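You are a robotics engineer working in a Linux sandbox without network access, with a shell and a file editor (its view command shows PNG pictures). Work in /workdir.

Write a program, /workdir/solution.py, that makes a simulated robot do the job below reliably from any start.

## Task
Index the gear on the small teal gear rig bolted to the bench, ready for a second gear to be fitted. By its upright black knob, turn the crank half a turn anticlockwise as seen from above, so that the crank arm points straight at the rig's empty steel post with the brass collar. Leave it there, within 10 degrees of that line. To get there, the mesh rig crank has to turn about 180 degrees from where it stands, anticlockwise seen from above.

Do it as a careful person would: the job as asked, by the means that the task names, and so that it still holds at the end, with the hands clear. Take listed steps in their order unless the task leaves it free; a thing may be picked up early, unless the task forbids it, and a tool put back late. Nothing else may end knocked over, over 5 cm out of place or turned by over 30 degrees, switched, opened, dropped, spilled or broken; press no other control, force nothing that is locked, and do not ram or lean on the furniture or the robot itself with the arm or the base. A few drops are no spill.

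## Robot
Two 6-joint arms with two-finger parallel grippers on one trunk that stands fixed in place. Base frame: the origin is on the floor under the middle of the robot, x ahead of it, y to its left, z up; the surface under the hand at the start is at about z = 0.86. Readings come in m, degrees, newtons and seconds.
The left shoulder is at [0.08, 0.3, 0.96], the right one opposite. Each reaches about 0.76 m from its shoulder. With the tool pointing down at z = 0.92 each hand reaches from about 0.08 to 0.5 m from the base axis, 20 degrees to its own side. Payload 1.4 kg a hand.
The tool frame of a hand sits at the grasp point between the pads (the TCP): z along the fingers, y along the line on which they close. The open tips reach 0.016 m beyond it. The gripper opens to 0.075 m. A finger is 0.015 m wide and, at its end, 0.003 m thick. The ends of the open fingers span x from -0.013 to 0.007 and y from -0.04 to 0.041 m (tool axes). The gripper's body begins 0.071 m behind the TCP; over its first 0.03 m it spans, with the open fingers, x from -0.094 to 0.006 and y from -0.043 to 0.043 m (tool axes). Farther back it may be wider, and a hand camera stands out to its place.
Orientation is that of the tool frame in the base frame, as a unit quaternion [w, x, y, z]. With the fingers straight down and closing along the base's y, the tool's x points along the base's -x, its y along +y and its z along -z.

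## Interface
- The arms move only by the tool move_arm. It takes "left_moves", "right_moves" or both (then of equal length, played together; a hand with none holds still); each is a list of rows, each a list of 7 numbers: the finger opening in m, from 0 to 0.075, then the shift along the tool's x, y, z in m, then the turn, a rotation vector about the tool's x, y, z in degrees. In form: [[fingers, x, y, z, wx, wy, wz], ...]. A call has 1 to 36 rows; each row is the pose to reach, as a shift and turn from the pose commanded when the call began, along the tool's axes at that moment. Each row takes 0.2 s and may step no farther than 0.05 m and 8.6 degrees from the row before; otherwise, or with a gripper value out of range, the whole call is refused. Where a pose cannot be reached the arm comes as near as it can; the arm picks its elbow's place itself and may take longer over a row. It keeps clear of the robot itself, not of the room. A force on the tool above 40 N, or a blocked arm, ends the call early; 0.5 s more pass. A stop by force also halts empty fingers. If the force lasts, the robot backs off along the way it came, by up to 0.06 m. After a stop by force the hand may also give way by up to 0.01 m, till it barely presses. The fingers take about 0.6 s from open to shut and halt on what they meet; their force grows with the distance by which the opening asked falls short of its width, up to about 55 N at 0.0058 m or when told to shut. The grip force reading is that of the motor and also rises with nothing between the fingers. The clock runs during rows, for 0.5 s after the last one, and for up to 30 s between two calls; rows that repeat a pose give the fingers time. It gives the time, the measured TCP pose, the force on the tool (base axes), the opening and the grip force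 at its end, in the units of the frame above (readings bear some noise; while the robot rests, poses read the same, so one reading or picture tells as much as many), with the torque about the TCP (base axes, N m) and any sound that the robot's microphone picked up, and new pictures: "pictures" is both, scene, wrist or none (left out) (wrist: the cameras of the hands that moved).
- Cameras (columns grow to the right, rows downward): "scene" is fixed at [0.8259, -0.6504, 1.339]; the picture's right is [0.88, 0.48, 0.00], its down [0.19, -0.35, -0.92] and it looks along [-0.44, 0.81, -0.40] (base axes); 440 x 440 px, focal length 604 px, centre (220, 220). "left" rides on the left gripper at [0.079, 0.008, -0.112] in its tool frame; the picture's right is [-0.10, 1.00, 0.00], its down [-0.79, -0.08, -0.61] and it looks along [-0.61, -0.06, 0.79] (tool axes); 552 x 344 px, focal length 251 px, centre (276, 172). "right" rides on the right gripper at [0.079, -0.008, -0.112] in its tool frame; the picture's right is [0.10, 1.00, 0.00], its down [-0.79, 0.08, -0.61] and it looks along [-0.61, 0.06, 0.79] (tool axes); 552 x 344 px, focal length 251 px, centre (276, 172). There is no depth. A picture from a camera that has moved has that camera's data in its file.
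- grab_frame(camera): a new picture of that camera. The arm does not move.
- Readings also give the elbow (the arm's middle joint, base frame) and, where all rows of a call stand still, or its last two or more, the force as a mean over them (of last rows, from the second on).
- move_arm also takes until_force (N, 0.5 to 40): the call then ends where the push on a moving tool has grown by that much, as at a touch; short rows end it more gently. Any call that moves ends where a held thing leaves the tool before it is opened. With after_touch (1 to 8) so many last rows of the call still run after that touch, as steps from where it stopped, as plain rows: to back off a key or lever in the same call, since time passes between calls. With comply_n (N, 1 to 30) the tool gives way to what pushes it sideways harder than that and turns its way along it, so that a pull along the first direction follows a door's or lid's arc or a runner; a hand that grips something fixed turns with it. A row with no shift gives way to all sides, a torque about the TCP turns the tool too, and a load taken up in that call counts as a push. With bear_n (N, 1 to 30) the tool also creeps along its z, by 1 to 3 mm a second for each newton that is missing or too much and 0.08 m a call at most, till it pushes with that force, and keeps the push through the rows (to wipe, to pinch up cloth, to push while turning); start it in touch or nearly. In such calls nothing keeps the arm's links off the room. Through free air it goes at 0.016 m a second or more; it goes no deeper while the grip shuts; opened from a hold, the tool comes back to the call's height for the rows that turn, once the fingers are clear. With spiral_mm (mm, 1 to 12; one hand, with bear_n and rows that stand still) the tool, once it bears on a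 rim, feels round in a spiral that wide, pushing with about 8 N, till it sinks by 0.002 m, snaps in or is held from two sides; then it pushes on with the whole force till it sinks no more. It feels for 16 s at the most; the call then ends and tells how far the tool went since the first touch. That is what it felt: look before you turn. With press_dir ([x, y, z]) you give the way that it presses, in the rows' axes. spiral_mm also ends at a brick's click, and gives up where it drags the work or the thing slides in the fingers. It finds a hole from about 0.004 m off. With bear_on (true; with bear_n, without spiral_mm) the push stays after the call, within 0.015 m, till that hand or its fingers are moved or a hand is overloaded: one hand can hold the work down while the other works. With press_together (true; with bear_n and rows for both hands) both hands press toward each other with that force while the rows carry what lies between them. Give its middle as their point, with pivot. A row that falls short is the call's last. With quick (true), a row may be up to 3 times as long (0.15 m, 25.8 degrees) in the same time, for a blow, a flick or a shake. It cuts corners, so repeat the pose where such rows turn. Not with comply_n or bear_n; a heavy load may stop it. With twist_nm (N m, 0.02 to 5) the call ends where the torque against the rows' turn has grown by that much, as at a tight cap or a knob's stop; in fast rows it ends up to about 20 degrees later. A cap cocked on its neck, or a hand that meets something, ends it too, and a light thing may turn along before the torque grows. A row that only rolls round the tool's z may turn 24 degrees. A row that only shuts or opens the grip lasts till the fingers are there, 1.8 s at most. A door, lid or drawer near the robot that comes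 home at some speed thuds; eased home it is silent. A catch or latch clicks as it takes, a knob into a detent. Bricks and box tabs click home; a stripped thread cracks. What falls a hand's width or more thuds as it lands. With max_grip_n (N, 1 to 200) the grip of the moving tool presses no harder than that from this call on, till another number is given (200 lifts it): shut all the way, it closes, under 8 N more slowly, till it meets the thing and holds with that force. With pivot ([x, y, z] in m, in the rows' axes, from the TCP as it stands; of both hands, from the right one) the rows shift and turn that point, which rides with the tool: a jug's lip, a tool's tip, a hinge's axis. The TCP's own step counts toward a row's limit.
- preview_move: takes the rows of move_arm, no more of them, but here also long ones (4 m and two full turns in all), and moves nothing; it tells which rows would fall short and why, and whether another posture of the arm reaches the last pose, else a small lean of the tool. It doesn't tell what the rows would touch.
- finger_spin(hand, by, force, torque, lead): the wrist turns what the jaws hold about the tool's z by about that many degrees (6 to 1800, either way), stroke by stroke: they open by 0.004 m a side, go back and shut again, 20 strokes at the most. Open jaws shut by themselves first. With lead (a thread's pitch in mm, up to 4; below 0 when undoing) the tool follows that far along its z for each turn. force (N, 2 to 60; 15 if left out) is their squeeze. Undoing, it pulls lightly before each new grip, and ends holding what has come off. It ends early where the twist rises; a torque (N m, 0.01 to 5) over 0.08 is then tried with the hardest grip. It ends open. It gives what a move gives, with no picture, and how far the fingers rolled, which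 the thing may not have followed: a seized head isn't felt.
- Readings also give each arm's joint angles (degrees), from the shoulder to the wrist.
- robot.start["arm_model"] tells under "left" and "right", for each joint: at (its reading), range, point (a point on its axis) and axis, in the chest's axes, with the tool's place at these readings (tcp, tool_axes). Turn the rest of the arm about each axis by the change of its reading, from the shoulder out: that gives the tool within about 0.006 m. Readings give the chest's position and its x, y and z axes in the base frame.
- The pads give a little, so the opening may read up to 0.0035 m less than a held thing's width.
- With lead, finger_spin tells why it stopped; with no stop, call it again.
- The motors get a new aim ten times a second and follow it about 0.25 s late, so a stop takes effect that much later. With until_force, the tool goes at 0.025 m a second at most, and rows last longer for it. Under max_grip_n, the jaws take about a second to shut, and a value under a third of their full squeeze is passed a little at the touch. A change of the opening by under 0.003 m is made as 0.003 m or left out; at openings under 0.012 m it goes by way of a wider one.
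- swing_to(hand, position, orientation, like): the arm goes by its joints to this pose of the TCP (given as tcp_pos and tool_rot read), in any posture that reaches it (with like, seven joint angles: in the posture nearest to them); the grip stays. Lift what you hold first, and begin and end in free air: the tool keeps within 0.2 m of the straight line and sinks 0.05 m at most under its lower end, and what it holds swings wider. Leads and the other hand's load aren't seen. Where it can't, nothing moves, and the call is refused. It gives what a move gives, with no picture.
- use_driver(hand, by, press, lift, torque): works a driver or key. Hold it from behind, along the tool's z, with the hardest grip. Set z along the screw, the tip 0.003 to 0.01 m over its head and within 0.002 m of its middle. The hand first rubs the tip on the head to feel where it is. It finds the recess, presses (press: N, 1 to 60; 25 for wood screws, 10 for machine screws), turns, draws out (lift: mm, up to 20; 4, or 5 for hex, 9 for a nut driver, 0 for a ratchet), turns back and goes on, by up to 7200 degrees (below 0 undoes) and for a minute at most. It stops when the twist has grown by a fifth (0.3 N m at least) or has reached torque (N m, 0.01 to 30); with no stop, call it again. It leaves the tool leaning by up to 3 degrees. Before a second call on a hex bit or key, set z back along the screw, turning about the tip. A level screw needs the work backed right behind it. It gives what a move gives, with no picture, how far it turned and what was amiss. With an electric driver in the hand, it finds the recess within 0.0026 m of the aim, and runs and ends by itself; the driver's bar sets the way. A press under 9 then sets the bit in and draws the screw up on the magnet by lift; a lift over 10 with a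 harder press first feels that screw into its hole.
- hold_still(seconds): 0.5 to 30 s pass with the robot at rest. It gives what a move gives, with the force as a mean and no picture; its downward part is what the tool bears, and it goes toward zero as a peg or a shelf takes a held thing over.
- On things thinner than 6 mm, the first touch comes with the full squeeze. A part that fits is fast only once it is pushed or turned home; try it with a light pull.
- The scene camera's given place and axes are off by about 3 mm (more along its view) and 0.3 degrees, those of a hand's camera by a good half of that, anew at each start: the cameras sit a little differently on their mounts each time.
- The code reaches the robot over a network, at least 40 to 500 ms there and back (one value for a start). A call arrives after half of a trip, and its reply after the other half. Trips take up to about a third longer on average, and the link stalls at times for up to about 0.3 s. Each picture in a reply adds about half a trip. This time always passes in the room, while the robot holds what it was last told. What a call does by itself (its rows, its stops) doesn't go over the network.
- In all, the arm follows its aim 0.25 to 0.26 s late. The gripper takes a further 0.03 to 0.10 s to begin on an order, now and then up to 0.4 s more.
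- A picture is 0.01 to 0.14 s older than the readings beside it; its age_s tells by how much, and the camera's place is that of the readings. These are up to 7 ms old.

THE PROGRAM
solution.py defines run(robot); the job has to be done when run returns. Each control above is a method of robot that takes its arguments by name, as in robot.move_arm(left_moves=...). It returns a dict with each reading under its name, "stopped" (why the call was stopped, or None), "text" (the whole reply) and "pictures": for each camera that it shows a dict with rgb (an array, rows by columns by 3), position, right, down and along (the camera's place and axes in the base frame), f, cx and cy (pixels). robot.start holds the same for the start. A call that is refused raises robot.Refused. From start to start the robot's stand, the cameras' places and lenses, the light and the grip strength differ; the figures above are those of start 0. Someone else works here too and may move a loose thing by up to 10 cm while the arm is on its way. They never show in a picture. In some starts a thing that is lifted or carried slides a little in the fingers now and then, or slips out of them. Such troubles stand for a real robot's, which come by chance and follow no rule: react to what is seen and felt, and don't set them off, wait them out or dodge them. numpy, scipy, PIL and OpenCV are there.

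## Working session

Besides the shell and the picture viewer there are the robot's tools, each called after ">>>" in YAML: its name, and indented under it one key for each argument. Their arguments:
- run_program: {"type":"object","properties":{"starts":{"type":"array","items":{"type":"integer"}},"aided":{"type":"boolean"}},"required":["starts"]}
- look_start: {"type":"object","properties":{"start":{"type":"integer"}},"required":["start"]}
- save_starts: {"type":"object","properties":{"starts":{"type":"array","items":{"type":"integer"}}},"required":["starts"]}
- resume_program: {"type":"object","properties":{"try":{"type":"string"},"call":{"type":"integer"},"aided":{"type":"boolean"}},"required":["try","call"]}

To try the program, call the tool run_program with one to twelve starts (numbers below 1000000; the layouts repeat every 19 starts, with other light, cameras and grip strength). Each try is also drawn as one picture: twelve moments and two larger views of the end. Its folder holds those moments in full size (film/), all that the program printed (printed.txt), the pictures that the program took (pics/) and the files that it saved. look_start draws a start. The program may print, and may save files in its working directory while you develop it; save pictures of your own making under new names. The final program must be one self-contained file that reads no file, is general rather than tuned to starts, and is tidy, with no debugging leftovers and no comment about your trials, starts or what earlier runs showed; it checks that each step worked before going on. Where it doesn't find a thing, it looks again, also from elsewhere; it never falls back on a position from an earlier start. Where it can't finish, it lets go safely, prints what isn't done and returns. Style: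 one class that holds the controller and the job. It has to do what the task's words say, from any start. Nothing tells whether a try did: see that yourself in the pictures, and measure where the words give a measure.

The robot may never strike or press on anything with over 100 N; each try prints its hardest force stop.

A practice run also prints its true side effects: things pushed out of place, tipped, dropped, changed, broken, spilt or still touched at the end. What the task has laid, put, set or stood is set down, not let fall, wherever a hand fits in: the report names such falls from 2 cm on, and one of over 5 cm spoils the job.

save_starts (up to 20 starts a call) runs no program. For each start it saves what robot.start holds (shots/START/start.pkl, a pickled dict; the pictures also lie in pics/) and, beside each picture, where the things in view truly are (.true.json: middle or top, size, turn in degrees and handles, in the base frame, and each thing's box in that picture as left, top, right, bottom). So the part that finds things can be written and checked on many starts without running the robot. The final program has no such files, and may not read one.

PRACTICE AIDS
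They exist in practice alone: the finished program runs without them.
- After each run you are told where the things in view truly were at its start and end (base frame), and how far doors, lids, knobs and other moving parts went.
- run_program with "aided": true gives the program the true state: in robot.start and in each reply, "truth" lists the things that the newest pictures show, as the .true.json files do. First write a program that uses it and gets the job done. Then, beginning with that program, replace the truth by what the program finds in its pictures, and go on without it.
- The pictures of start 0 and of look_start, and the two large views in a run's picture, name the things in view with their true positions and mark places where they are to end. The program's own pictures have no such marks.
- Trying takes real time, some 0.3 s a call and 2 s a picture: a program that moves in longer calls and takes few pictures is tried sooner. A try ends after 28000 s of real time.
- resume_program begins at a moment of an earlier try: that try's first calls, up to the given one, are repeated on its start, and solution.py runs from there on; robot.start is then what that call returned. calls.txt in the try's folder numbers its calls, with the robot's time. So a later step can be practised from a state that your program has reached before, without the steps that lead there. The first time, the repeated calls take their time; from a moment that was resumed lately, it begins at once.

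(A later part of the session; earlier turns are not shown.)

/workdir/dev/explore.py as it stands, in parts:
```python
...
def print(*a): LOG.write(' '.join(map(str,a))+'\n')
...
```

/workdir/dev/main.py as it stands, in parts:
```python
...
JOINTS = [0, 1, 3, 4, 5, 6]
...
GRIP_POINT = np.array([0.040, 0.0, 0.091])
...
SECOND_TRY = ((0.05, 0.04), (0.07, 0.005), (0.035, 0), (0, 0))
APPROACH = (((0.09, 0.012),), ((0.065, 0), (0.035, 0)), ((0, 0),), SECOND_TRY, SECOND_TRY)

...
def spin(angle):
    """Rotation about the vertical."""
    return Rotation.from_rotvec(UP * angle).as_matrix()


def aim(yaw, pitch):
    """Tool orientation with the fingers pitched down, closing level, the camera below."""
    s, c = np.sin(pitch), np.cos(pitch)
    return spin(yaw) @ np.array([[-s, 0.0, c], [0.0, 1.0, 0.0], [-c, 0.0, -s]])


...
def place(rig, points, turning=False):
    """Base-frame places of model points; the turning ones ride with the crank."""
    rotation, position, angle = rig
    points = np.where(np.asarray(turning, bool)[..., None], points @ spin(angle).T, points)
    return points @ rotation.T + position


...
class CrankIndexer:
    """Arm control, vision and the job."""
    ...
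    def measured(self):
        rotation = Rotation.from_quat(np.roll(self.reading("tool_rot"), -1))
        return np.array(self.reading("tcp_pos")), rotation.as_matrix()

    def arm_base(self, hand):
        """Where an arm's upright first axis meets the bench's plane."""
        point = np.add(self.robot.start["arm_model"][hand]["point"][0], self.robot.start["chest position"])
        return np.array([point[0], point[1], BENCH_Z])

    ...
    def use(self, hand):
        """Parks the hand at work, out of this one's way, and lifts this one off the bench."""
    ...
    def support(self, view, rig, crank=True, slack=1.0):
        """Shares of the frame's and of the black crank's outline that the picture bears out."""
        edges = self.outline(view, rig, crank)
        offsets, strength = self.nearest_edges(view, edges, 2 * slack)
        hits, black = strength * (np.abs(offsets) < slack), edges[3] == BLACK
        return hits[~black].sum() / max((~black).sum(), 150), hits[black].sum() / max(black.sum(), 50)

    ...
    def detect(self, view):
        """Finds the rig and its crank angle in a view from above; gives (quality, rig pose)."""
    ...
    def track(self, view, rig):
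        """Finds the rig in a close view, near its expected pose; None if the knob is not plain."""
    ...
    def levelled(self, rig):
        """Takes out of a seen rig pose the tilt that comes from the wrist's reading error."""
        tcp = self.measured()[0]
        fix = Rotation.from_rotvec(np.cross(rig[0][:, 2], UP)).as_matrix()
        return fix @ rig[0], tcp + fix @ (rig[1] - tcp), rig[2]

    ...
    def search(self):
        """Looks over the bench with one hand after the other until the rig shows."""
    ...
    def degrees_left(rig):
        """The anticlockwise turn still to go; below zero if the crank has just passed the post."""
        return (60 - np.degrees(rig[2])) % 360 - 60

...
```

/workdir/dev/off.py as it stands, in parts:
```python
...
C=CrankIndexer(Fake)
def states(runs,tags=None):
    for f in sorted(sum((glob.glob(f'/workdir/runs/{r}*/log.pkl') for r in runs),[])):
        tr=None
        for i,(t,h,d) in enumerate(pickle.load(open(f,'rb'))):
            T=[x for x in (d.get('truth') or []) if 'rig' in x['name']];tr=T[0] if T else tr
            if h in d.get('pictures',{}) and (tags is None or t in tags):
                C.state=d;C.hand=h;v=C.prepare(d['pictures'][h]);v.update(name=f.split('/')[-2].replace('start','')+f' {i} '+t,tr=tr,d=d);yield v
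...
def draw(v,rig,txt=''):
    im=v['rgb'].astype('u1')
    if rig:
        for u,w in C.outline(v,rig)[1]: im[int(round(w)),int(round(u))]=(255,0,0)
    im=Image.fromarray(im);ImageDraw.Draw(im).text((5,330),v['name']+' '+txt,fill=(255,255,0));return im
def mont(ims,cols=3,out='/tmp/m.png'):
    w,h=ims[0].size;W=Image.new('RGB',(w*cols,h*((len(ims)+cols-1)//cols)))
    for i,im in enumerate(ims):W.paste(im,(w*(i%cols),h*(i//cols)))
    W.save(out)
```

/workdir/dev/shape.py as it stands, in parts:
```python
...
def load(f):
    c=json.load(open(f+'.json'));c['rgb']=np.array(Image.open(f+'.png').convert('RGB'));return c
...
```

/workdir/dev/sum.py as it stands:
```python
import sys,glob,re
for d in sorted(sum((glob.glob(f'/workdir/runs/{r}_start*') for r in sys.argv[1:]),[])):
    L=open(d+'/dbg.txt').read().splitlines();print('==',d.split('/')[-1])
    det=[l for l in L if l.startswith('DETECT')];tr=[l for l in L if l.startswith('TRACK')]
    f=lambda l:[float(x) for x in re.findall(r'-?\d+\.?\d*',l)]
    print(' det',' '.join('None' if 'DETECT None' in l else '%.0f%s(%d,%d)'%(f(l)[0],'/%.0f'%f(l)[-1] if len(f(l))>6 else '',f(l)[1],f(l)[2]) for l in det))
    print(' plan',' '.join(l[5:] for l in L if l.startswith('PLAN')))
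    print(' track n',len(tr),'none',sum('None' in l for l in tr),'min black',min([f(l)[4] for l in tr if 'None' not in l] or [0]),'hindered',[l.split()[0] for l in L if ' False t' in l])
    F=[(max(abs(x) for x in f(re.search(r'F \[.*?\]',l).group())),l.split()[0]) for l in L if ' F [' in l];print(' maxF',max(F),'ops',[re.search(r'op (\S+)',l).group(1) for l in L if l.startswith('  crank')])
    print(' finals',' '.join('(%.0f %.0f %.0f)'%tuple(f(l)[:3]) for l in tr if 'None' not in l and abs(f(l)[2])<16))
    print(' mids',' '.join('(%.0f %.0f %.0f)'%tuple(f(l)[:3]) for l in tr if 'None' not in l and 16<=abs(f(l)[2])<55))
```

>>> run_program:
  starts: [102,104,108,109,110,111]

```text
start 102: the program ran to its end; ended at 142 s after 69 calls; force stops 0; side effects: none; picture: runs/012_start102/film.png
truly, at the start (base frame, m): mesh rig crank middle [0.71, 0.009, 0.9], turned to 0.0 degrees (shut 0.0, open 360.0); ink pad middle [0.51, -0.4, 0.868], turned -90.0 degrees; 15 mm spanner middle [0.62, 0.405, 0.864], turned -88.0 degrees; steel parts tray middle [0.65, 0.22, 0.871], turned -90.0 degrees; sponge middle [0.655, -0.2, 0.876]; bench scale middle [0.73, -0.41, 0.869], turned -90.0 degrees; new change gear middle [0.75, 0.35, 0.866], turned -90.0 degrees; steel tender panel middle [0.65, 0.59, 0.861], turned -90.0 degrees; job card middle [0.68, -0.58, 0.861], turned -87.0 degrees
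truly, at the end (base frame, m): mesh rig crank middle [0.71, -0.005, 0.9], turned to 178.7 degrees (shut 0.0, open 360.0); sponge middle [0.655, -0.2, 0.876]; 15 mm spanner middle [0.62, 0.405, 0.864], turned -88.0 degrees; steel parts tray middle [0.65, 0.22, 0.871], turned -90.0 degrees; thick slide block middle [0.81, 0.038, 0.867], turned -95.0 degrees; pot of small nuts middle [0.79, -0.27, 0.898], turned -90.0 degrees; thin slide block middle [0.81, 0.1, 0.865], turned -86.0 degrees; ink pad middle [0.51, -0.4, 0.868], turned -90.0 degrees; new change gear middle [0.75, 0.35, 0.866], turned -90.0 degrees; gauge lifting knob middle [0.916, -0.115, 1.041], slid to -0.0 (shut 0.0, open 0.024); steel tender panel middle [0.65, 0.59, 0.861], turned -90.0 degrees; test pump lever middle [0.915, 0.097, 1.052], turned to -0.0 degrees (shut 0.0, open 40.0); bench scale middle [0.73, -0.41, 0.869], turned -90.0 degrees; weighing dish middle [0.88, -0.26, 0.878], turned -90.0 degrees; bench scale tare button middle [0.644, -0.465, 0.879], slid to -0.0 (shut 0.0, open 0.002); let-off valve middle [0.962, 0.005, 0.93], turned to 0.0 degrees (shut 0.0, open 90.0)
truly, parts that move: mesh rig crank turns from 0 (shut) to 360 (open) degrees: 0 at the start, -1.7 to 178.7 on the way, 178.7 at the end; gauge lifting knob slides from 0 (shut) to 24 (open) mm: -0 at the start, -0 to -0 on the way, -0 at the end; test pump lever turns from 0 (shut) to 40 (open) degrees: -0 at the start, -0 to -0 on the way, -0 at the end; let-off valve turns from 0 (shut) to 90 (open) degrees: 0 at the start, 0 to 0 on the way, 0 at the end; pump ram slides from 0 (shut) to 32 (open) mm: 0 at the start, 0 to 0 on the way, 0 at the end; bench scale tare button slides from 0 (shut) to 2 (open) mm: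 -0 at the start, -0 to -0 on the way, -0 at the end; pressure needle turns from 0 (shut) to 270 (open) degrees: 0 at the start, 0 to 0 on the way, 0 at the end; vice jaw slides from 0 (shut) to 80 (open) mm: 0 at the start, 0 to 0 on the way, 0 at the end
Done: the crank points at the post, 1.1 degrees off the line.

start 104: the program ran to its end; ended at 125 s after 57 calls; force stops 0; side effects: none; picture: runs/012_start104/film.png
truly, at the start (base frame, m): mesh rig crank middle [0.66, -0.041, 0.9], turned to 0.0 degrees (shut 0.0, open 360.0); ink pad middle [0.46, -0.45, 0.868], turned -90.0 degrees; 15 mm spanner middle [0.57, 0.355, 0.864], turned -88.0 degrees; sponge middle [0.605, -0.25, 0.876]; steel parts tray middle [0.6, 0.17, 0.871], turned -90.0 degrees; bench scale tare button middle [0.594, -0.515, 0.879], slid to -0.0 (shut 0.0, open 0.002); top tool chest drawer middle [0.466, 0.11, 0.665], slid to 0.0 (shut 0.0, open 0.375); new change gear middle [0.7, 0.3, 0.866], turned -90.0 degrees; steel tender panel middle [0.6, 0.54, 0.861], turned -90.0 degrees; bench scale middle [0.68, -0.46, 0.869], turned -90.0 degrees; job card middle [0.63, -0.63, 0.861], turned -87.0 degrees; oily eccentric middle [0.73, 0.52, 0.868], turned -40.0 degrees; weighing dish middle [0.83, -0.31, 0.878], turned -90.0 degrees; thin slide block middle [0.76, 0.05, 0.865], turned -86.0 degrees
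truly, at the end (base frame, m): mesh rig crank middle [0.66, -0.055, 0.9], turned to 180.3 degrees (shut 0.0, open 360.0); 15 mm spanner middle [0.57, 0.355, 0.864], turned -88.0 degrees; sponge middle [0.605, -0.25, 0.876]; steel parts tray middle [0.6, 0.17, 0.871], turned -90.0 degrees; top tool chest drawer middle [0.466, 0.11, 0.665], slid to 0.0 (shut 0.0, open 0.375); new change gear middle [0.7, 0.3, 0.866], turned -90.0 degrees; steel tender panel middle [0.6, 0.54, 0.861], turned -90.0 degrees; thick slide block middle [0.76, -0.012, 0.867], turned -95.0 degrees; pot of small nuts middle [0.74, -0.32, 0.898], turned -90.0 degrees; thin slide block middle [0.76, 0.05, 0.865], turned -86.0 degrees; ink pad middle [0.46, -0.45, 0.868], turned -90.0 degrees; gauge lifting knob middle [0.866, -0.165, 1.041], slid to -0.0 (shut 0.0, open 0.024); oily eccentric middle [0.73, 0.52, 0.868], turned -40.0 degrees; test pump lever middle [0.865, 0.047, 1.052], turned to -0.0 degrees (shut 0.0, open 40.0); weighing dish middle [0.83, -0.31, 0.878], turned -90.0 degrees; bench scale middle [0.68, -0.46, 0.869], turned -90.0 degrees
truly, parts that move: mesh rig crank turns from 0 (shut) to 360 (open) degrees: 0 at the start, 0 to 180.3 on the way, 180.3 at the end; bench scale tare button slides from 0 (shut) to 2 (open) mm: -0 at the start, -0 to -0 on the way, -0 at the end; top tool chest drawer slides from 0 (shut) to 375 (open) mm: 0 at the start, 0 to 0 on the way, 0 at the end; gauge lifting knob slides from 0 (shut) to 24 (open) mm: -0 at the start, -0 to -0 on the way, -0 at the end; test pump lever turns from 0 (shut) to 40 (open) degrees: -0 at the start, -0 to -0 on the way, -0 at the end; pump ram slides from 0 (shut) to 32 (open) mm: 0 at the start, 0 to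 0 on the way, 0 at the end; let-off valve turns from 0 (shut) to 90 (open) degrees: 0 at the start, 0 to 0 on the way, 0 at the end
Done: the crank points at the post, 0.2 degrees off the line.

start 108: the program ran to its end; ended at 140 s after 64 calls; force stops 0; side effects: none; picture: runs/012_start108/film.png
truly, at the start (base frame, m): mesh rig crank middle [0.71, 0.009, 0.9], turned to 0.0 degrees (shut 0.0, open 360.0); ink pad middle [0.51, -0.4, 0.868], turned -90.0 degrees; 15 mm spanner middle [0.62, 0.405, 0.864], turned -88.0 degrees; steel parts tray middle [0.65, 0.22, 0.871], turned -90.0 degrees; sponge middle [0.655, -0.2, 0.876]; bench scale tare button middle [0.644, -0.465, 0.879], slid to -0.0 (shut 0.0, open 0.002); bench scale middle [0.73, -0.41, 0.869], turned -90.0 degrees; new change gear middle [0.75, 0.35, 0.866], turned -90.0 degrees; steel tender panel middle [0.65, 0.59, 0.861], turned -90.0 degrees; job card middle [0.68, -0.58, 0.861], turned -87.0 degrees
truly, at the end (base frame, m): mesh rig crank middle [0.71, -0.005, 0.9], turned to 180.1 degrees (shut 0.0, open 360.0); sponge middle [0.655, -0.2, 0.876]; 15 mm spanner middle [0.62, 0.405, 0.864], turned -88.0 degrees; steel parts tray middle [0.65, 0.22, 0.871], turned -90.0 degrees; thick slide block middle [0.81, 0.038, 0.867], turned -95.0 degrees; pot of small nuts middle [0.79, -0.27, 0.898], turned -90.0 degrees; thin slide block middle [0.81, 0.1, 0.865], turned -86.0 degrees; ink pad middle [0.51, -0.4, 0.868], turned -90.0 degrees; gauge lifting knob middle [0.916, -0.115, 1.041], slid to -0.0 (shut 0.0, open 0.024); new change gear middle [0.75, 0.35, 0.866], turned -90.0 degrees; steel tender panel middle [0.65, 0.59, 0.861], turned -90.0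 degrees; weighing dish middle [0.88, -0.26, 0.878], turned -90.0 degrees; bench scale middle [0.73, -0.41, 0.869], turned -90.0 degrees; test pump lever middle [0.915, 0.097, 1.052], turned to -0.0 degrees (shut 0.0, open 40.0); bench scale tare button middle [0.644, -0.465, 0.879], slid to -0.0 (shut 0.0, open 0.002); let-off valve middle [0.962, 0.005, 0.93], turned to 0.0 degrees (shut 0.0, open 90.0)
truly, parts that move: mesh rig crank turns from 0 (shut) to 360 (open) degrees: 0 at the start, -2.1 to 180.1 on the way, 180.1 at the end; bench scale tare button slides from 0 (shut) to 2 (open) mm: -0 at the start, -0 to -0 on the way, -0 at the end; test pump lever turns from 0 (shut) to 40 (open) degrees: -0 at the start, -0 to -0 on the way, -0 at the end; let-off valve turns from 0 (shut) to 90 (open) degrees: 0 at the start, 0 to 0 on the way, 0 at the end; pump ram slides from 0 (shut) to 32 (open) mm: 0 at the start, 0 to 0 on the way, 0 at the end; gauge lifting knob slides from 0 (shut) to 24 (open) mm: -0 at the start, -0 to -0 on the way, -0 at the end; pressure needle turns from 0 (shut) to 270 (open) degrees: 0 at the start, 0 to 0 on the way, 0 at the end; vice jaw slides from 0 (shut) to 80 (open) mm: 0 at the start, 0 to 0 on the way, 0 at the end
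Done: the crank points at the post, 0.5 degrees off the line.

start 109: the program ran to its end; ended at 148 s after 70 calls; force stops 0; side effects: none; picture: runs/012_start109/film.png
truly, at the start (base frame, m): mesh rig crank middle [0.71, -0.041, 0.9], turned to 0.0 degrees (shut 0.0, open 360.0); ink pad middle [0.51, -0.45, 0.868], turned -90.0 degrees; 15 mm spanner middle [0.62, 0.355, 0.864], turned -88.0 degrees; sponge middle [0.655, -0.25, 0.876]; steel parts tray middle [0.65, 0.17, 0.871], turned -90.0 degrees; bench scale tare button middle [0.644, -0.515, 0.879], slid to -0.0 (shut 0.0, open 0.002); steel tender panel middle [0.65, 0.54, 0.861], turned -90.0 degrees; new change gear middle [0.75, 0.3, 0.866], turned -90.0 degrees; bench scale middle [0.73, -0.46, 0.869], turned -90.0 degrees; job card middle [0.68, -0.63, 0.861], turned -87.0 degrees
truly, at the end (base frame, m): mesh rig crank middle [0.71, -0.055, 0.9], turned to 179.4 degrees (shut 0.0, open 360.0); sponge middle [0.655, -0.25, 0.876]; 15 mm spanner middle [0.62, 0.355, 0.864], turned -88.0 degrees; steel parts tray middle [0.65, 0.17, 0.871], turned -90.0 degrees; thick slide block middle [0.81, -0.012, 0.867], turned -95.0 degrees; pot of small nuts middle [0.79, -0.32, 0.898], turned -90.0 degrees; steel tender panel middle [0.65, 0.54, 0.861], turned -90.0 degrees; thin slide block middle [0.81, 0.05, 0.865], turned -86.0 degrees; new change gear middle [0.75, 0.3, 0.866], turned -90.0 degrees; gauge lifting knob middle [0.916, -0.165, 1.041], slid to -0.0 (shut 0.0, open 0.024); test pump lever middle [0.915, 0.047, 1.052], turned to -0.0 degrees (shut 0.0, open 40.0); weighing dish middle [0.88, -0.31, 0.878], turned -90.0 degrees; let-off valve middle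 [0.962, -0.045, 0.93], turned to 0.0 degrees (shut 0.0, open 90.0); oily eccentric middle [0.78, 0.52, 0.868], turned -40.0 degrees
truly, parts that move: mesh rig crank turns from 0 (shut) to 360 (open) degrees: 0 at the start, -0.6 to 179.4 on the way, 179.4 at the end; bench scale tare button slides from 0 (shut) to 2 (open) mm: -0 at the start, -0 to -0 on the way, -0 at the end; gauge lifting knob slides from 0 (shut) to 24 (open) mm: -0 at the start, -0 to -0 on the way, -0 at the end; test pump lever turns from 0 (shut) to 40 (open) degrees: -0 at the start, -0 to -0 on the way, -0 at the end; let-off valve turns from 0 (shut) to 90 (open) degrees: 0 at the start, 0 to 0 on the way, 0 at the end; pump ram slides from 0 (shut) to 32 (open) mm: 0 at the start, 0 to 0 on the way, 0 at the end; degreaser spray trigger turns from 0 (shut) to 20 (open) degrees: -0 at the start, -0 to -0 on the way, -0 at the end
Done: the crank points at the post, 0.9 degrees off the line.

start 110: the program ran to its end; ended at 138 s after 74 calls; force stops 0; side effects: none; picture: runs/012_start110/film.png
truly, at the start (base frame, m): mesh rig crank middle [0.71, 0.009, 0.9], turned to 0.0 degrees (shut 0.0, open 360.0); ink pad middle [0.51, -0.4, 0.868], turned -90.0 degrees; 15 mm spanner middle [0.62, 0.405, 0.864], turned -88.0 degrees; steel parts tray middle [0.65, 0.22, 0.871], turned -90.0 degrees; sponge middle [0.655, -0.2, 0.876]; bench scale tare button middle [0.644, -0.465, 0.879], slid to -0.0 (shut 0.0, open 0.002); bench scale middle [0.73, -0.41, 0.869], turned -90.0 degrees; new change gear middle [0.75, 0.35, 0.866], turned -90.0 degrees; steel tender panel middle [0.65, 0.59, 0.861], turned -90.0 degrees; second tool chest drawer middle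 [0.516, 0.16, 0.549], slid to 0.0 (shut 0.0, open 0.375); job card middle [0.68, -0.58, 0.861], turned -87.0 degrees
truly, at the end (base frame, m): mesh rig crank middle [0.71, -0.005, 0.9], turned to 179.2 degrees (shut 0.0, open 360.0); sponge middle [0.655, -0.2, 0.876]; 15 mm spanner middle [0.62, 0.405, 0.864], turned -88.0 degrees; steel parts tray middle [0.65, 0.22, 0.871], turned -90.0 degrees; thick slide block middle [0.81, 0.038, 0.867], turned -95.0 degrees; pot of small nuts middle [0.79, -0.27, 0.898], turned -90.0 degrees; thin slide block middle [0.81, 0.1, 0.865], turned -86.0 degrees; ink pad middle [0.51, -0.4, 0.868], turned -90.0 degrees; gauge lifting knob middle [0.916, -0.115, 1.041], slid to -0.0 (shut 0.0, open 0.024); new change gear middle [0.75, 0.35, 0.866], turned -90.0 degrees; steel tender panel middle [0.65, 0.59, 0.861], turned -90.0 degrees; bench scale middle [0.73, -0.41, 0.869], turned -90.0 degrees; weighing dish middle [0.88, -0.26, 0.878], turned -90.0 degrees; test pump lever middle [0.915, 0.097, 1.052], turned to -0.0 degrees (shut 0.0, open 40.0); bench scale tare button middle [0.644, -0.465, 0.879], slid to -0.0 (shut 0.0, open 0.002); let-off valve middle [0.962, 0.005, 0.93], turned to 0.0 degrees (shut 0.0, open 90.0)
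truly, parts that move: mesh rig crank turns from 0 (shut) to 360 (open) degrees: 0 at the start, 0 to 179.2 on the way, 179.2 at the end; bench scale tare button slides from 0 (shut) to 2 (open) mm: -0 at the start, -0 to -0 on the way, -0 at the end; second tool chest drawer slides from 0 (shut) to 375 (open) mm: 0 at the start, 0 to 0 on the way, 0 at the end; gauge lifting knob slides from 0 (shut) to 24 (open) mm: -0 at the start, -0 to -0 on the way, -0 at the end; test pump lever turns from 0 (shut) to 40 (open) degrees: -0 at the start, -0 to -0 on the way, -0 at the end; let-off valve turns from 0 (shut) to 90 (open) degrees: 0 at the start, 0 to 0 on the way, 0 at the end; pump ram slides from 0 (shut) to 32 (open) mm: 0 at the start, 0 to 0 on the way, 0 at the end; pressure needle turns from 0 (shut) to 270 (open) degrees: 0 at the start, 0 to 0 on the way, 0 at the end
Done: the crank points at the post, 1.0 degrees off the line.

start 111: the program ran to its end; ended at 175 s after 80 calls; force stops 0; side effects: none; picture: runs/012_start111/film.png
truly, at the start (base frame, m): mesh rig crank middle [0.71, -0.041, 0.9], turned to 0.0 degrees (shut 0.0, open 360.0); ink pad middle [0.51, -0.45, 0.868], turned -90.0 degrees; 15 mm spanner middle [0.62, 0.355, 0.864], turned -88.0 degrees; sponge middle [0.655, -0.25, 0.876]; steel parts tray middle [0.65, 0.17, 0.871], turned -90.0 degrees; bench scale tare button middle [0.644, -0.515, 0.879], slid to -0.0 (shut 0.0, open 0.002); steel tender panel middle [0.65, 0.54, 0.861], turned -90.0 degrees; new change gear middle [0.75, 0.3, 0.866], turned -90.0 degrees; bench scale middle [0.73, -0.46, 0.869], turned -90.0 degrees; second tool chest drawer middle [0.516, 0.11, 0.549], slid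 to 0.0 (shut 0.0, open 0.375); job card middle [0.68, -0.63, 0.861], turned -87.0 degrees; oily eccentric middle [0.78, 0.52, 0.868], turned -40.0 degrees
truly, at the end (base frame, m): mesh rig crank middle [0.71, -0.055, 0.9], turned to 181.2 degrees (shut 0.0, open 360.0); 15 mm spanner middle [0.62, 0.355, 0.864], turned -88.0 degrees; sponge middle [0.655, -0.25, 0.876]; steel parts tray middle [0.65, 0.17, 0.871], turned -90.0 degrees; thick slide block middle [0.81, -0.012, 0.867], turned -95.0 degrees; steel tender panel middle [0.65, 0.54, 0.861], turned -90.0 degrees; thin slide block middle [0.81, 0.05, 0.865], turned -86.0 degrees; new change gear middle [0.75, 0.3, 0.866], turned -90.0 degrees; pot of small nuts middle [0.79, -0.32, 0.898], turned -90.0 degrees; gauge lifting knob middle [0.916, -0.165, 1.041], slid to -0.0 (shut 0.0, open 0.024); test pump lever middle [0.915, 0.047, 1.052], turned to -0.0 degrees (shut 0.0, open 40.0); weighing dish middle [0.88, -0.31, 0.878], turned -90.0 degrees; let-off valve middle [0.962, -0.045, 0.93], turned to 0.0 degrees (shut 0.0, open 90.0); oily eccentric middle [0.78, 0.52, 0.868], turned -40.0 degrees; pump ram middle [0.915, 0.13, 0.973], slid to 0.0 (shut 0.0, open 0.032)
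truly, parts that move: mesh rig crank turns from 0 (shut) to 360 (open) degrees: 0 at the start, 0 to 181.2 on the way, 181.2 at the end; bench scale tare button slides from 0 (shut) to 2 (open) mm: -0 at the start, -0 to -0 on the way, -0 at the end; second tool chest drawer slides from 0 (shut) to 375 (open) mm: 0 at the start, 0 to 0 on the way, 0 at the end; gauge lifting knob slides from 0 (shut) to 24 (open) mm: -0 at the start, -0 to -0 on the way, -0 at the end; test pump lever turns from 0 (shut) to 40 (open) degrees: -0 at the start, -0 to -0 on the way, -0 at the end; let-off valve turns from 0 (shut) to 90 (open) degrees: 0 at the start, 0 to 0 on the way, 0 at the end; pump ram slides from 0 (shut) to 32 (open) mm: 0 at the start, 0 to 0 on the way, 0 at the end; degreaser spray trigger turns from 0 (shut) to 20 (open) degrees: -0 at the start, -0 to -0 on the way, -0 at the end
Done: the crank points at the post, 1.0 degrees off the line.
```

```bash
cd /workdir; python3 dev/sum.py 012
```

```text
== 012_start102
 det -1(84,92) -0(83,86) -0(90,89) 44(88,72) 88(87,84) 135(90,88) 135(83,83) 179(82,84)
 plan [ 45. -39.  26.] [ 45.3 -47.4  26. ] [ 46.1 -47.8  22. ] [45.3 -6.3 26. ]
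 track n 13 none 0 min black 78.5 hindered []
 maxF (11.0, 'crank') ops ['0.0207', '0.0206', '0.0206', '0.0206']
 finals (1 -2 0) (1 -2 -1) (0 -2 -1) (1 6 -8) (-2 -3 3)
 mids (-19 -8 34) (-18 -9 33) (-17 -8 36) (-19 -3 34)
== 012_start104
 det 0(91,92) -0(91,88) 44(91,88) 90(90,89) 136(90,89) 180(89,84)
 plan [45.1  0.2 30. ] [45.4  0.4 30. ] [45.1  0.5 30. ] [44.   0.9 30. ]
 track n 12 none 0 min black 64.2 hindered []
 maxF (8.8, 'take_knob') ops ['0.0207', '0.0203', '0.0207', '0.0203']
 finals (2 0 -0) (2 0 0) (3 0 -0) (2 -0 1)
 mids (-12 -7 33) (-12 -7 32) (-19 -5 32) (-18 -5 32)
== 012_start108
 det -1(90,93) -0(88,85) -1(88,87) 43(89,75) 88(87,86) 132(87,89) 132(89,90) 180(87,81)
 plan [ 45.2 -38.8  26. ] [ 45.6 -47.3  30. ] [ 46.2 -55.6  26. ] [47.6 -6.6 22. ]
 track n 12 none 0 min black 83.4 hindered []
 maxF (11.1, 'inspect') ops ['0.0209', '0.0209', '0.0206', '0.02']
 finals (7 -4 -1) (3 -0 -2) (-0 -1 0) (2 -1 1)
 mids (-20 -5 34) (-21 -6 30) (-21 -3 32) (-14 -6 36)
== 012_start109
 det -1(84,91) -0(84,89) 42(84,88) 87(82,79) 132(83,82) 156(82,82) 179(83,83)
 plan [45.1  6.6 22. ] [45.9  6.4 30. ] [46.3 -2.  30. ] [24.1  9.1 30. ] [24.1  9.1 30. ]
 track n 15 none 0 min black 77.0 hindered []
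 maxF (9.6, 'inspect') ops ['0.0204', '0.0207', '0.0207', '0.0204', '0.0207']
 finals (0 1 -1) (3 0 -1) (2 -1 -2) (3 0 -0) (3 0 -0)
 mids (-8 -7 36) (-15 -7 29) (-16 -6 33) (-18 -8 34) (-19 -6 30)
== 012_start110
 det 0(92,97) -0(90,85) -0(88,90) 50(87,74) 96(87,83) 138(87,88) 138(89,93) 179(91,88)
 plan [ 45.1 -38.7  26. ] [ 43.4 -46.2  30. ] [ 42.1 -45.6  22. ] [42.2 -4.4 26. ]
 track n 14 none 0 min black 86.0 hindered []
 maxF (13.5, 'take_knob') ops ['0.0203', '0.0203', '0.0205', '0.0205']
 finals (-6 -6 -12) (2 3 4) (-4 -5 -11) (-0 2 3) (-2 -0 -1) (1 -0 -1)
 mids (-21 -4 34) (-23 -4 33) (-19 -1 34) (-18 -4 34)
== 012_start111
 det -0(92,96) -0(91,85) 47(88,89) 94(89,89) 131(92,88) 154(90,86) 181(87,84)
 plan [45.   7.2 22. ] [44.3  7.6 30. ] [43.2  0.2 30. ] [24.3  9.6 30. ] [26.2  8.7 30. ]
 track n 17 none 0 min black 72.5 hindered []
 maxF (13.2, 'crank') ops ['0.0203', '0.0204', '0.0199', '0.0197', '0.019']
 finals (-9 -14 -14) (4 5 6) (-4 -10 -12) (2 2 3) (-2 -5 -6) (-1 -2 -4) (-3 -7 -7)
 mids (-19 -3 34) (-26 -3 34) (-23 -3 33) (-27 -3 33) (-28 -2 33)
```

```bash
cd /workdir/dev; cat > t10.py <<'E'
from off import *
np.set_printoptions(precision=1,suppress=True,linewidth=200)
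L=pickle.load(open(f'/workdir/runs/{sys.argv[1]}/log.pkl','rb'));dbg=[l for l in open(f'/workdir/runs/{sys.argv[1]}/dbg.txt') if l.startswith(' ') or l.startswith('TRACK')]
import re
i=0;prev=None;n=0
for l in dbg:
    if l.startswith('TRACK'):
        e=np.array([float(x) for x in re.findall(r'-?\d+\.?\d*',l)[:3]]);p,R=C.measured();print('      knob seen at',p*1000+R@e,'tool',e);n+=1
        if n>int(sys.argv[2]):break
        continue
    t,h,d=L[i];i+=1;C.state=d;C.hand=h;q=np.array(d[h+'_joint angles'])[JOINTS]
    if t in('take_knob','crank') and (prev is None or np.abs(q-prev).max()>.15): print(t[:5],re.search(r'p \[.*?F',l).group()[:-1],'q',q,'dq',q-prev)
    prev=q
E
python3 t10.py 012_start111 8
```

```text
take_ p [623. -12. 962.] err [-0.4 -1.5  7.6] [ 0.1 -0.3  0.1]  q [ 32.4  40.9  77.8  -4.9 113.2  10. ] dq [ 10.1   6.5  23.7 -59.7  23.2  10. ]
      knob seen at [719.2  -8.  934. ] tool [-9.6 -7.9 99.6]
take_ p [651. -15. 928.] err [-4.  -0.1  1.2] [-0.1  0.5 -0.5]  q [ 30.6  49.   71.   -5.6 112.    9.6] dq [-1.8  8.1 -6.8 -0.7 -1.2 -0.4]
take_ p [684. -10. 933.] err [-1.3  1.1  6.1] [ 0.5 -0.5 -0.5]  q [ 29.3  56.7  56.5   0.  110.8   9.1] dq [ -1.3   7.7 -14.5   5.6  -1.2  -0.5]
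      knob seen at [722.2  -8.4 938.3] tool [-19.2  -2.9  33.9]
take_ p [722.  -8. 938.] err [-1.4  1.9  5.9] [ 0.5 -0.5 -0.5]  q [ 27.7  75.7  18.2  18.9 109.3   8.4] dq [ -1.6  19.  -38.2  18.9  -1.5  -0.7]
      knob seen at [714.2 -22.8 951.2] tool [ -8.9 -14.1 -13.9]
take_ p [666. -28. 977.] err [ 0.2  2.4 -8.2] [-0.2  0.9  0.2]  q [ 28.3  48.   61.1   5.2 109.2   8.4] dq [  0.6 -27.7  42.9 -13.7  -0.1   0. ]
take_ p [647. -35. 941.] err [ 0.6 -1.4 -9. ] [-0.6  1.1  0.1]  q [ 28.8  44.8  74.8  -4.9 109.9   8.4] dq [  0.5  -3.2  13.7 -10.1   0.7   0. ]
take_ p [679. -28. 949.] err [-1.8  0.8  3.6] [ 0.3 -0.2 -0.4]  q [ 27.9  52.1  61.    0.  109.4   8.4] dq [ -0.9   7.3 -13.8   4.9  -0.5   0. ]
take_ p [714. -23. 951.] err [-1.8  1.7  5.4] [ 0.4 -0.3 -0.4]  q [ 26.7  64.1  38.1  10.6 108.4   8. ] dq [ -1.2  12.  -22.9  10.6  -1.   -0.4]
      knob seen at [717.  -17.9 944.4] tool [4.5 4.7 6. ]
take_ p [714. -20. 952.] err [-2.   4.5  6.8] [ 0.3 -0.4  0.4]  q [ 26.8  64.3  37.5  10.8 107.7   7.5] dq [ 0.1  0.1 -0.6  0.2 -0.7 -0.5]
crank p [690. -27. 950.] err [ 1.9 10.5  5.1] [ 0.3 -2.7  0.3]  q [ 16.7  58.9  48.8   6.3  57.3 -15.6] dq [-10.1  -5.4  11.3  -4.5 -50.4 -23.1]
take_ p [595. -27. 963.] err [ 1.3 -1.2  7.8] [ 0.2 -0.3  0.3]  q [ 31.7  36.3  78.9   6.7 110.5  12.5] dq [ 10.1   1.4  23.  -46.8  21.1  13. ]
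      knob seen at [688.  -21.5 934.8] tool [-21.9  -7.   94.2]
take_ p [618. -29. 928.] err [-4.2 -0.1  1. ] [-0.1  0.4 -0.2]  q [ 30.3  43.1  75.1   4.4 109.6  12.1] dq [-1.4  6.8 -3.8 -2.3 -0.9 -0.4]
take_ p [650. -24. 932.] err [-1.7  0.9  5.3] [ 0.4 -0.5 -0.2]  q [ 29.   50.2  62.1   9.  108.6  11.4] dq [ -1.3   7.1 -13.    4.6  -1.   -0.7]
      knob seen at [692.3 -21.6 938. ] tool [-25.5  -3.1  33.7]
take_ p [693. -22. 940.] err [-0.7  1.   6.9] [ 0.4 -0.5 -0.4]  q [ 27.2  65.6  31.8  23.6 107.1  10.4] dq [ -1.8  15.3 -30.3  14.6  -1.5  -1. ]
      knob seen at [686.5 -32.7 948.9] tool [ -4.1 -10.2 -11.7]
take_ p [639. -41. 975.] err [ 1.2 -0.7 -6.9] [-0.3  0.6  0.4]  q [ 27.9  44.5  61.8  16.  107.2  10.4] dq [  0.7 -21.1  30.   -7.6   0.1   0. ]
take_ p [618. -44. 939.] err [ 0.4 -1.  -8.2] [-0.6  1.   0.3]  q [ 28.7  41.   75.7   6.1 107.9  10.7] dq [ 0.8 -3.5 13.9 -9.9  0.7  0.3]
take_ p [651. -37. 946.] err [-1.2  1.4  4.5] [ 0.3 -0.3 -0.3]  q [ 27.7  48.2  62.5  10.6 107.4  10.6] dq [ -1.    7.2 -13.2   4.5  -0.5  -0.1]
take_ p [686. -32. 948.] err [-0.9  1.8  5.8] [ 0.4 -0.6 -0.4]  q [ 26.5  59.7  41.2  20.  106.5  10. ] dq [ -1.2  11.5 -21.3   9.4  -0.9  -0.6]
      knob seen at [687.8 -29.8 944.1] tool [2.5 2.  3.3]
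take_ p [686. -32. 948.] err [-1.   1.9  6. ] [-0.1 -0.4  0.3]  q [ 26.5  59.8  40.9  20.3 106.3   9.3] dq [ 0.   0.1 -0.3  0.3 -0.2 -0.7]
crank p [677. -58. 949.] err [-0.8  4.8  7.3] [-0.1 -1.2  0.7]  q [ 15.1  59.5  40.2  25.4  58.4 -21.3] dq [-11.4  -0.3  -0.7   5.1 -47.9 -30.6]
take_ p [584. -44. 961.] err [ 0.1 -0.6  6.4] [ 0.3 -0.1  0.7]  q [ 32.2  34.   82.4   7.5 116.7  17.1] dq [ 10.4  -0.7  27.2 -46.9  27.1  17.5]
      knob seen at [678.9 -51.3 935.6] tool [-25.   -8.8  94.5]
```

```bash
cd /workdir/dev; cat > t11.py <<'E'
from off import *
ims=[];rig=None
for v in states(['012_start111']):
    tag=v['name'].split()[-1]
    if tag!='take_knob':
        rig=C.levelled(C.detect(v)[1]);continue
    rig=C.track(v,rig);p,R=C.measured()
    print(v['name'],v['d']['pictures'][C.hand]['age_s'] if 'age_s' in v['d']['pictures'][C.hand] else '',place(rig,GRIP_POINT,True)*1000,Rotation.from_matrix(rig[0]@spin(np.pi/2)).as_rotvec(degrees=True),np.array(C.support(v,rig,slack=1.5)),'cam',R.T@(v['position']-p)*1000)
    ims.append(draw(v,rig,str(R.T@(place(rig,GRIP_POINT,True)-p)*1000)))
    if len(ims)==8:break
mont([ims[i] for i in(1,2,3,5,6,7)])
E
python3 t11.py
```

```text
012_111 6 take_knob 0.043 [719.17  -8.   934.09] [-5.91  2.49  1.64] [0.6  0.92] cam [  79.8    -6.27 -112.51]
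012_111 9 take_knob 0.046 [722.11  -8.33 938.27] [-5.94  1.61  1.07] [0.6  0.99] cam [  79.73   -7.01 -112.51]
012_111 11 take_knob 0.035 [714.25 -22.83 951.2 ] [-5.87  1.54 -0.26] [0.53 0.72] cam [  79.76   -6.57 -112.9 ]
012_111 16 take_knob 0.023 [717.05 -17.94 944.48] [-5.85  3.03  1.5 ] [0.16 0.85] cam [  79.8    -6.88 -112.82]
012_111 24 take_knob 0.05 [688.   -21.41 934.81] [-5.79  2.55  2.3 ] [0.81 0.87] cam [  79.91   -6.8  -112.8 ]
012_111 27 take_knob 0.026 [692.34 -21.62 938.03] [-5.73  2.89  1.81] [0.76 0.97] cam [  79.55   -6.43 -112.7 ]
012_111 29 take_knob 0.035 [686.49 -32.69 948.91] [-5.51  1.93  1.49] [0.69 0.92] cam [  79.87   -6.4  -112.44]
012_111 34 take_knob 0.05 [687.81 -29.75 944.08] [-5.59  2.74  1.75] [0.73 0.82] cam [  79.84   -6.79 -112.66]
```

View /tmp/m.png

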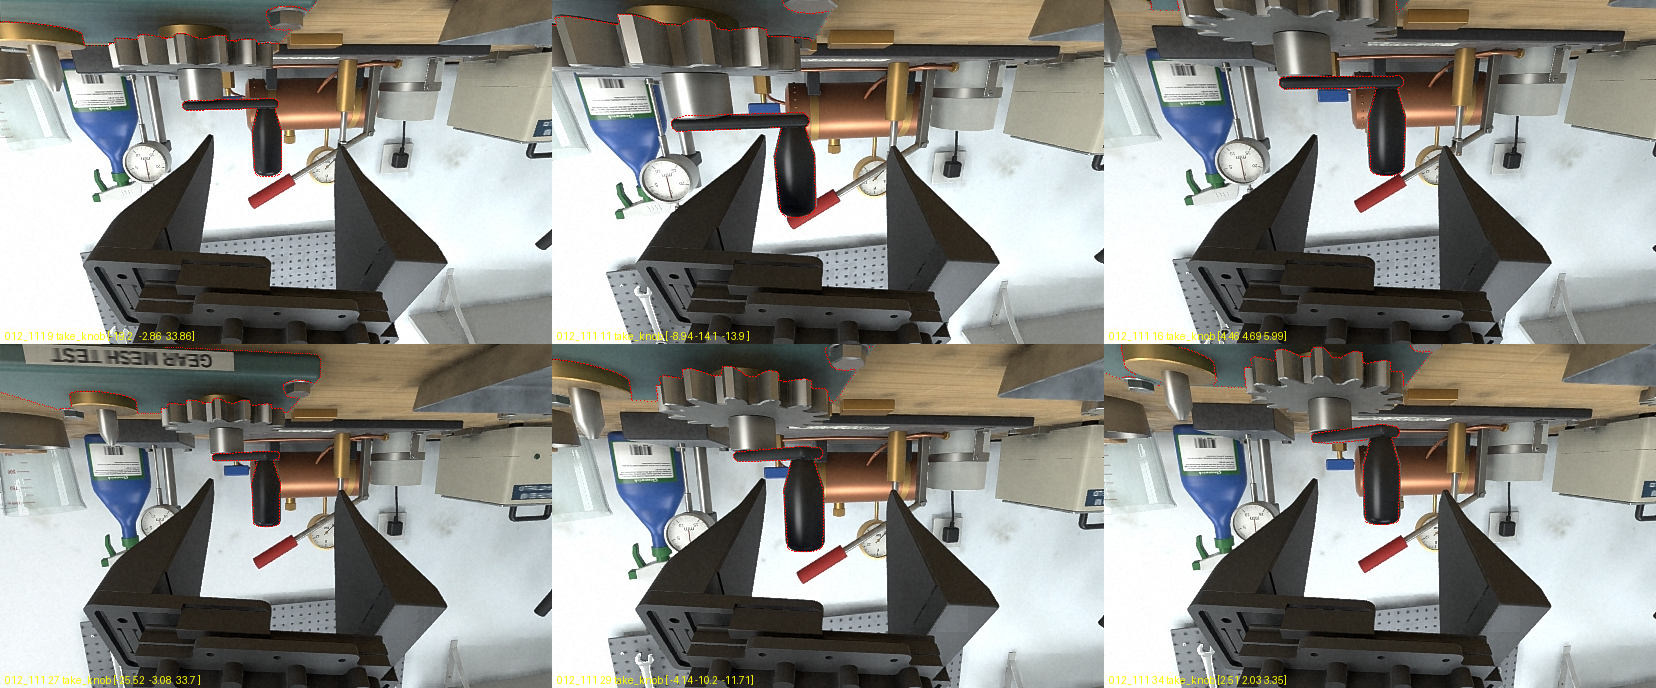

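```bash
cd /workdir; python3 - <<'E'
s=open('dev/main.py').read()
s=s.replace("APPROACH = (((0.09, 0.012),), ((0.065, 0), (0.035, 0)), ((0, 0),), SECOND_TRY, SECOND_TRY)","APPROACH = (((0.09, 0.012),), ((0.065, 0), (0.04, 0)), ((0.018, 0),), ((0, 0),), SECOND_TRY, SECOND_TRY)")
open('dev/main.py','w').write(s)
E
cat > dev/faults.py <<'E'

AIM_DEG=1.2
_n={'look':0,'track':0,'over':0}
_lf=CrankIndexer.look_from;_tr=CrankIndexer.track;_cr=CrankIndexer.crank
def _look(s,p,R):
    q,r=_lf(s,p,R);_n['look']+=1
    if _n['look']<=8 or (_n['look']<=15): return 0.,None
    if _n['look']<=23 and _n['look']>16 or 24<=_n['look']<=30: return min(q,.5+q/100),r
    return q,r
def _track(s,v,r):
    _n['track']+=1
    return None if _n['track'] in(3,7) else _tr(s,v,r)
def _crank(s,rig,turn):
    if abs(s.degrees_left(rig)-np.degrees(turn))<6 and not _n['over']: _n['over']=1;turn+=np.radians(13)
    _cr(s,rig,turn)
def _look2(s,p,R):
    q,r=_lf(s,p,R);_n['look']+=1;k=_n['look']
    if k<=8: return 0.,None
    if 10<=k<=23: return min(q,.5+q/100),r
    return q,r
def _search(s):
    f=CrankIndexer.look_from
    for hand,inward in(('left',-1),):
        s.parking[s.hand]=s.measured();s.parking={};s.hand=hand;s.use(hand)
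        for pitch,yaw in itertools.product(np.radians([52,62]),inward*np.radians([25,40,5,-20])): _lf(s,s.arm_base(hand)+spin(yaw)@[.44,0,.18],aim(yaw,pitch))
    return _se(s)
_se=CrankIndexer.search
CrankIndexer.look_from=_look2;CrankIndexer.track=_track;CrankIndexer.crank=_crank;CrankIndexer.search=_search
E
cat dev/main.py dev/hooks.py dev/faults.py > solution.py
```

```text
(no output)
```

>>> run_program:
  starts: [111,104,110]
  aided: true

```text
start 111: the program ran to its end; ended at 377 s after 192 calls; force stops 0; side effects: none; picture: runs/013_start111/film.png
truly, at the start (base frame, m): mesh rig crank middle [0.71, -0.041, 0.9], turned to 0.0 degrees (shut 0.0, open 360.0); ink pad middle [0.51, -0.45, 0.868], turned -90.0 degrees; 15 mm spanner middle [0.62, 0.355, 0.864], turned -88.0 degrees; sponge middle [0.655, -0.25, 0.876]; steel parts tray middle [0.65, 0.17, 0.871], turned -90.0 degrees; bench scale tare button middle [0.644, -0.515, 0.879], slid to -0.0 (shut 0.0, open 0.002); steel tender panel middle [0.65, 0.54, 0.861], turned -90.0 degrees; new change gear middle [0.75, 0.3, 0.866], turned -90.0 degrees; bench scale middle [0.73, -0.46, 0.869], turned -90.0 degrees; second tool chest drawer middle [0.516, 0.11, 0.549], slid to 0.0 (shut 0.0, open 0.375); job card middle [0.68, -0.63, 0.861], turned -87.0 degrees; oily eccentric middle [0.78, 0.52, 0.868], turned -40.0 degrees
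truly, at the end (base frame, m): mesh rig crank middle [0.71, -0.055, 0.9], turned to 181.2 degrees (shut 0.0, open 360.0); sponge middle [0.655, -0.25, 0.876]; 15 mm spanner middle [0.62, 0.355, 0.864], turned -88.0 degrees; steel parts tray middle [0.65, 0.17, 0.871], turned -90.0 degrees; thick slide block middle [0.81, -0.012, 0.867], turned -95.0 degrees; thin slide block middle [0.81, 0.05, 0.865], turned -86.0 degrees; pot of small nuts middle [0.79, -0.32, 0.898], turned -90.0 degrees; steel tender panel middle [0.65, 0.54, 0.861], turned -90.0 degrees; new change gear middle [0.75, 0.3, 0.866], turned -90.0 degrees; gauge lifting knob middle [0.916, -0.165, 1.041], slid to -0.0 (shut 0.0, open 0.024); ink pad middle [0.51, -0.45, 0.868], turned -90.0 degrees; test pump lever middle [0.915, 0.047, 1.052], turned to -0.0 degrees (shut 0.0, open 40.0); weighing dish middle [0.88, -0.31, 0.878], turned -90.0 degrees; bench scale middle [0.73, -0.46, 0.869], turned -90.0 degrees; let-off valve middle [0.962, -0.045, 0.93], turned to 0.0 degrees (shut 0.0, open 90.0); pump ram middle [0.915, 0.13, 0.973], slid to 0.0 (shut 0.0, open 0.032)
truly, parts that move: mesh rig crank turns from 0 (shut) to 360 (open) degrees: 0 at the start, -0.2 to 188.2 on the way, 181.2 at the end; bench scale tare button slides from 0 (shut) to 2 (open) mm: -0 at the start, -0 to -0 on the way, -0 at the end; second tool chest drawer slides from 0 (shut) to 375 (open) mm: 0 at the start, 0 to 0 on the way, 0 at the end; vice jaw slides from 0 (shut) to 80 (open) mm: 0 at the start, 0 to 0 on the way, 0 at the end; vice screw bar turns from 0 (shut) to 200 (open) degrees: 0 at the start, 0 to 0 on the way, 0 at the end; pump ram slides from 0 (shut) to 32 (open) mm: 0 at the start, 0 to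 0 on the way, 0 at the end; bath timer turns from 0 (shut) to 180 (open) degrees: 0 at the start, 0 to 0 on the way, 0 at the end; bronze bush slides from 0 (shut) to 13 (open) mm: 0 at the start, 0 to 0 on the way, 0 at the end
Done: the crank points at the post, 0.8 degrees off the line.

start 104: the program ran to its end; ended at 308 s after 166 calls; force stops 0; side effects: none; picture: runs/013_start104/film.png
truly, at the start (base frame, m): mesh rig crank middle [0.66, -0.041, 0.9], turned to 0.0 degrees (shut 0.0, open 360.0); ink pad middle [0.46, -0.45, 0.868], turned -90.0 degrees; 15 mm spanner middle [0.57, 0.355, 0.864], turned -88.0 degrees; sponge middle [0.605, -0.25, 0.876]; steel parts tray middle [0.6, 0.17, 0.871], turned -90.0 degrees; bench scale tare button middle [0.594, -0.515, 0.879], slid to -0.0 (shut 0.0, open 0.002); top tool chest drawer middle [0.466, 0.11, 0.665], slid to 0.0 (shut 0.0, open 0.375); new change gear middle [0.7, 0.3, 0.866], turned -90.0 degrees; steel tender panel middle [0.6, 0.54, 0.861], turned -90.0 degrees; bench scale middle [0.68, -0.46, 0.869], turned -90.0 degrees; job card middle [0.63, -0.63, 0.861], turned -87.0 degrees; oily eccentric middle [0.73, 0.52, 0.868], turned -40.0 degrees; weighing dish middle [0.83, -0.31, 0.878], turned -90.0 degrees; thin slide block middle [0.76, 0.05, 0.865], turned -86.0 degrees
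truly, at the end (base frame, m): mesh rig crank middle [0.66, -0.055, 0.9], turned to 181.8 degrees (shut 0.0, open 360.0); sponge middle [0.605, -0.25, 0.876]; 15 mm spanner middle [0.57, 0.355, 0.864], turned -88.0 degrees; steel parts tray middle [0.6, 0.17, 0.871], turned -90.0 degrees; thick slide block middle [0.76, -0.012, 0.867], turned -95.0 degrees; new change gear middle [0.7, 0.3, 0.866], turned -90.0 degrees; pot of small nuts middle [0.74, -0.32, 0.898], turned -90.0 degrees; steel tender panel middle [0.6, 0.54, 0.861], turned -90.0 degrees; thin slide block middle [0.76, 0.05, 0.865], turned -86.0 degrees; ink pad middle [0.46, -0.45, 0.868], turned -90.0 degrees; gauge lifting knob middle [0.866, -0.165, 1.041], slid to -0.0 (shut 0.0, open 0.024); top tool chest drawer middle [0.466, 0.11, 0.665], slid to 0.0 (shut 0.0, open 0.375); bench scale middle [0.68, -0.46, 0.869], turned -90.0 degrees; weighing dish middle [0.83, -0.31, 0.878], turned -90.0 degrees; test pump lever middle [0.865, 0.047, 1.052], turned to -0.0 degrees (shut 0.0, open 40.0); oily eccentric middle [0.73, 0.52, 0.868], turned -40.0 degrees
truly, parts that move: mesh rig crank turns from 0 (shut) to 360 (open) degrees: 0 at the start, 0 to 193.6 on the way, 181.8 at the end; bench scale tare button slides from 0 (shut) to 2 (open) mm: -0 at the start, -0 to -0 on the way, -0 at the end; top tool chest drawer slides from 0 (shut) to 375 (open) mm: 0 at the start, 0 to 0 on the way, 0 at the end; test pump lever turns from 0 (shut) to 40 (open) degrees: -0 at the start, -0 to -0 on the way, -0 at the end; pump ram slides from 0 (shut) to 32 (open) mm: 0 at the start, 0 to 0 on the way, 0 at the end; vice jaw slides from 0 (shut) to 80 (open) mm: 0 at the start, 0 to 0 on the way,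 0 at the end; bath timer turns from 0 (shut) to 180 (open) degrees: 0 at the start, 0 to 0 on the way, 0 at the end; bronze bush slides from 0 (shut) to 13 (open) mm: 0 at the start, 0 to 0 on the way, 0 at the end
Done: the crank points at the post, 1.2 degrees off the line.

start 110: the program ran to its end; ended at 270 s after 166 calls; force stops 0; side effects: none; picture: runs/013_start110/film.png
truly, at the start (base frame, m): mesh rig crank middle [0.71, 0.009, 0.9], turned to 0.0 degrees (shut 0.0, open 360.0); ink pad middle [0.51, -0.4, 0.868], turned -90.0 degrees; 15 mm spanner middle [0.62, 0.405, 0.864], turned -88.0 degrees; steel parts tray middle [0.65, 0.22, 0.871], turned -90.0 degrees; sponge middle [0.655, -0.2, 0.876]; bench scale tare button middle [0.644, -0.465, 0.879], slid to -0.0 (shut 0.0, open 0.002); bench scale middle [0.73, -0.41, 0.869], turned -90.0 degrees; new change gear middle [0.75, 0.35, 0.866], turned -90.0 degrees; steel tender panel middle [0.65, 0.59, 0.861], turned -90.0 degrees; second tool chest drawer middle [0.516, 0.16, 0.549], slid to 0.0 (shut 0.0, open 0.375); job card middle [0.68, -0.58, 0.861], turned -87.0 degrees
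truly, at the end (base frame, m): mesh rig crank middle [0.71, -0.005, 0.9], turned to 180.0 degrees (shut 0.0, open 360.0); sponge middle [0.655, -0.2, 0.876]; 15 mm spanner middle [0.62, 0.405, 0.864], turned -88.0 degrees; steel parts tray middle [0.65, 0.22, 0.871], turned -90.0 degrees; thick slide block middle [0.81, 0.038, 0.867], turned -95.0 degrees; pot of small nuts middle [0.79, -0.27, 0.898], turned -90.0 degrees; thin slide block middle [0.81, 0.1, 0.865], turned -86.0 degrees; ink pad middle [0.51, -0.4, 0.868], turned -90.0 degrees; gauge lifting knob middle [0.916, -0.115, 1.041], slid to -0.0 (shut 0.0, open 0.024); new change gear middle [0.75, 0.35, 0.866], turned -90.0 degrees; steel tender panel middle [0.65, 0.59, 0.861], turned -90.0 degrees; bench scale middle [0.73, -0.41, 0.869], turned -90.0 degrees; weighing dish middle [0.88, -0.26, 0.878], turned -90.0 degrees; test pump lever middle [0.915, 0.097, 1.052], turned to -0.0 degrees (shut 0.0, open 40.0); bench scale tare button middle [0.644, -0.465, 0.879], slid to -0.0 (shut 0.0, open 0.002); let-off valve middle [0.962, 0.005, 0.93], turned to 0.0 degrees (shut 0.0, open 90.0)
truly, parts that move: mesh rig crank turns from 0 (shut) to 360 (open) degrees: 0 at the start, 0 to 183 on the way, 180 at the end; bench scale tare button slides from 0 (shut) to 2 (open) mm: -0 at the start, -0 to -0 on the way, -0 at the end; second tool chest drawer slides from 0 (shut) to 375 (open) mm: 0 at the start, 0 to 0 on the way, 0 at the end; vice jaw slides from 0 (shut) to 80 (open) mm: 0 at the start, 0 to 0 on the way, 0 at the end; vice screw bar turns from 0 (shut) to 200 (open) degrees: 0 at the start, 0 to 0 on the way, 0 at the end; test pump lever turns from 0 (shut) to 40 (open) degrees: -0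 at the start, -0 to -0 on the way, -0 at the end; pump ram slides from 0 (shut) to 32 (open) mm: 0 at the start, 0 to 0 on the way, 0 at the end; bath timer turns from 0 (shut) to 180 (open) degrees: 0 at the start, 0 to 0 on the way, 0 at the end
Done: the crank points at the post, 0.3 degrees off the line.
```

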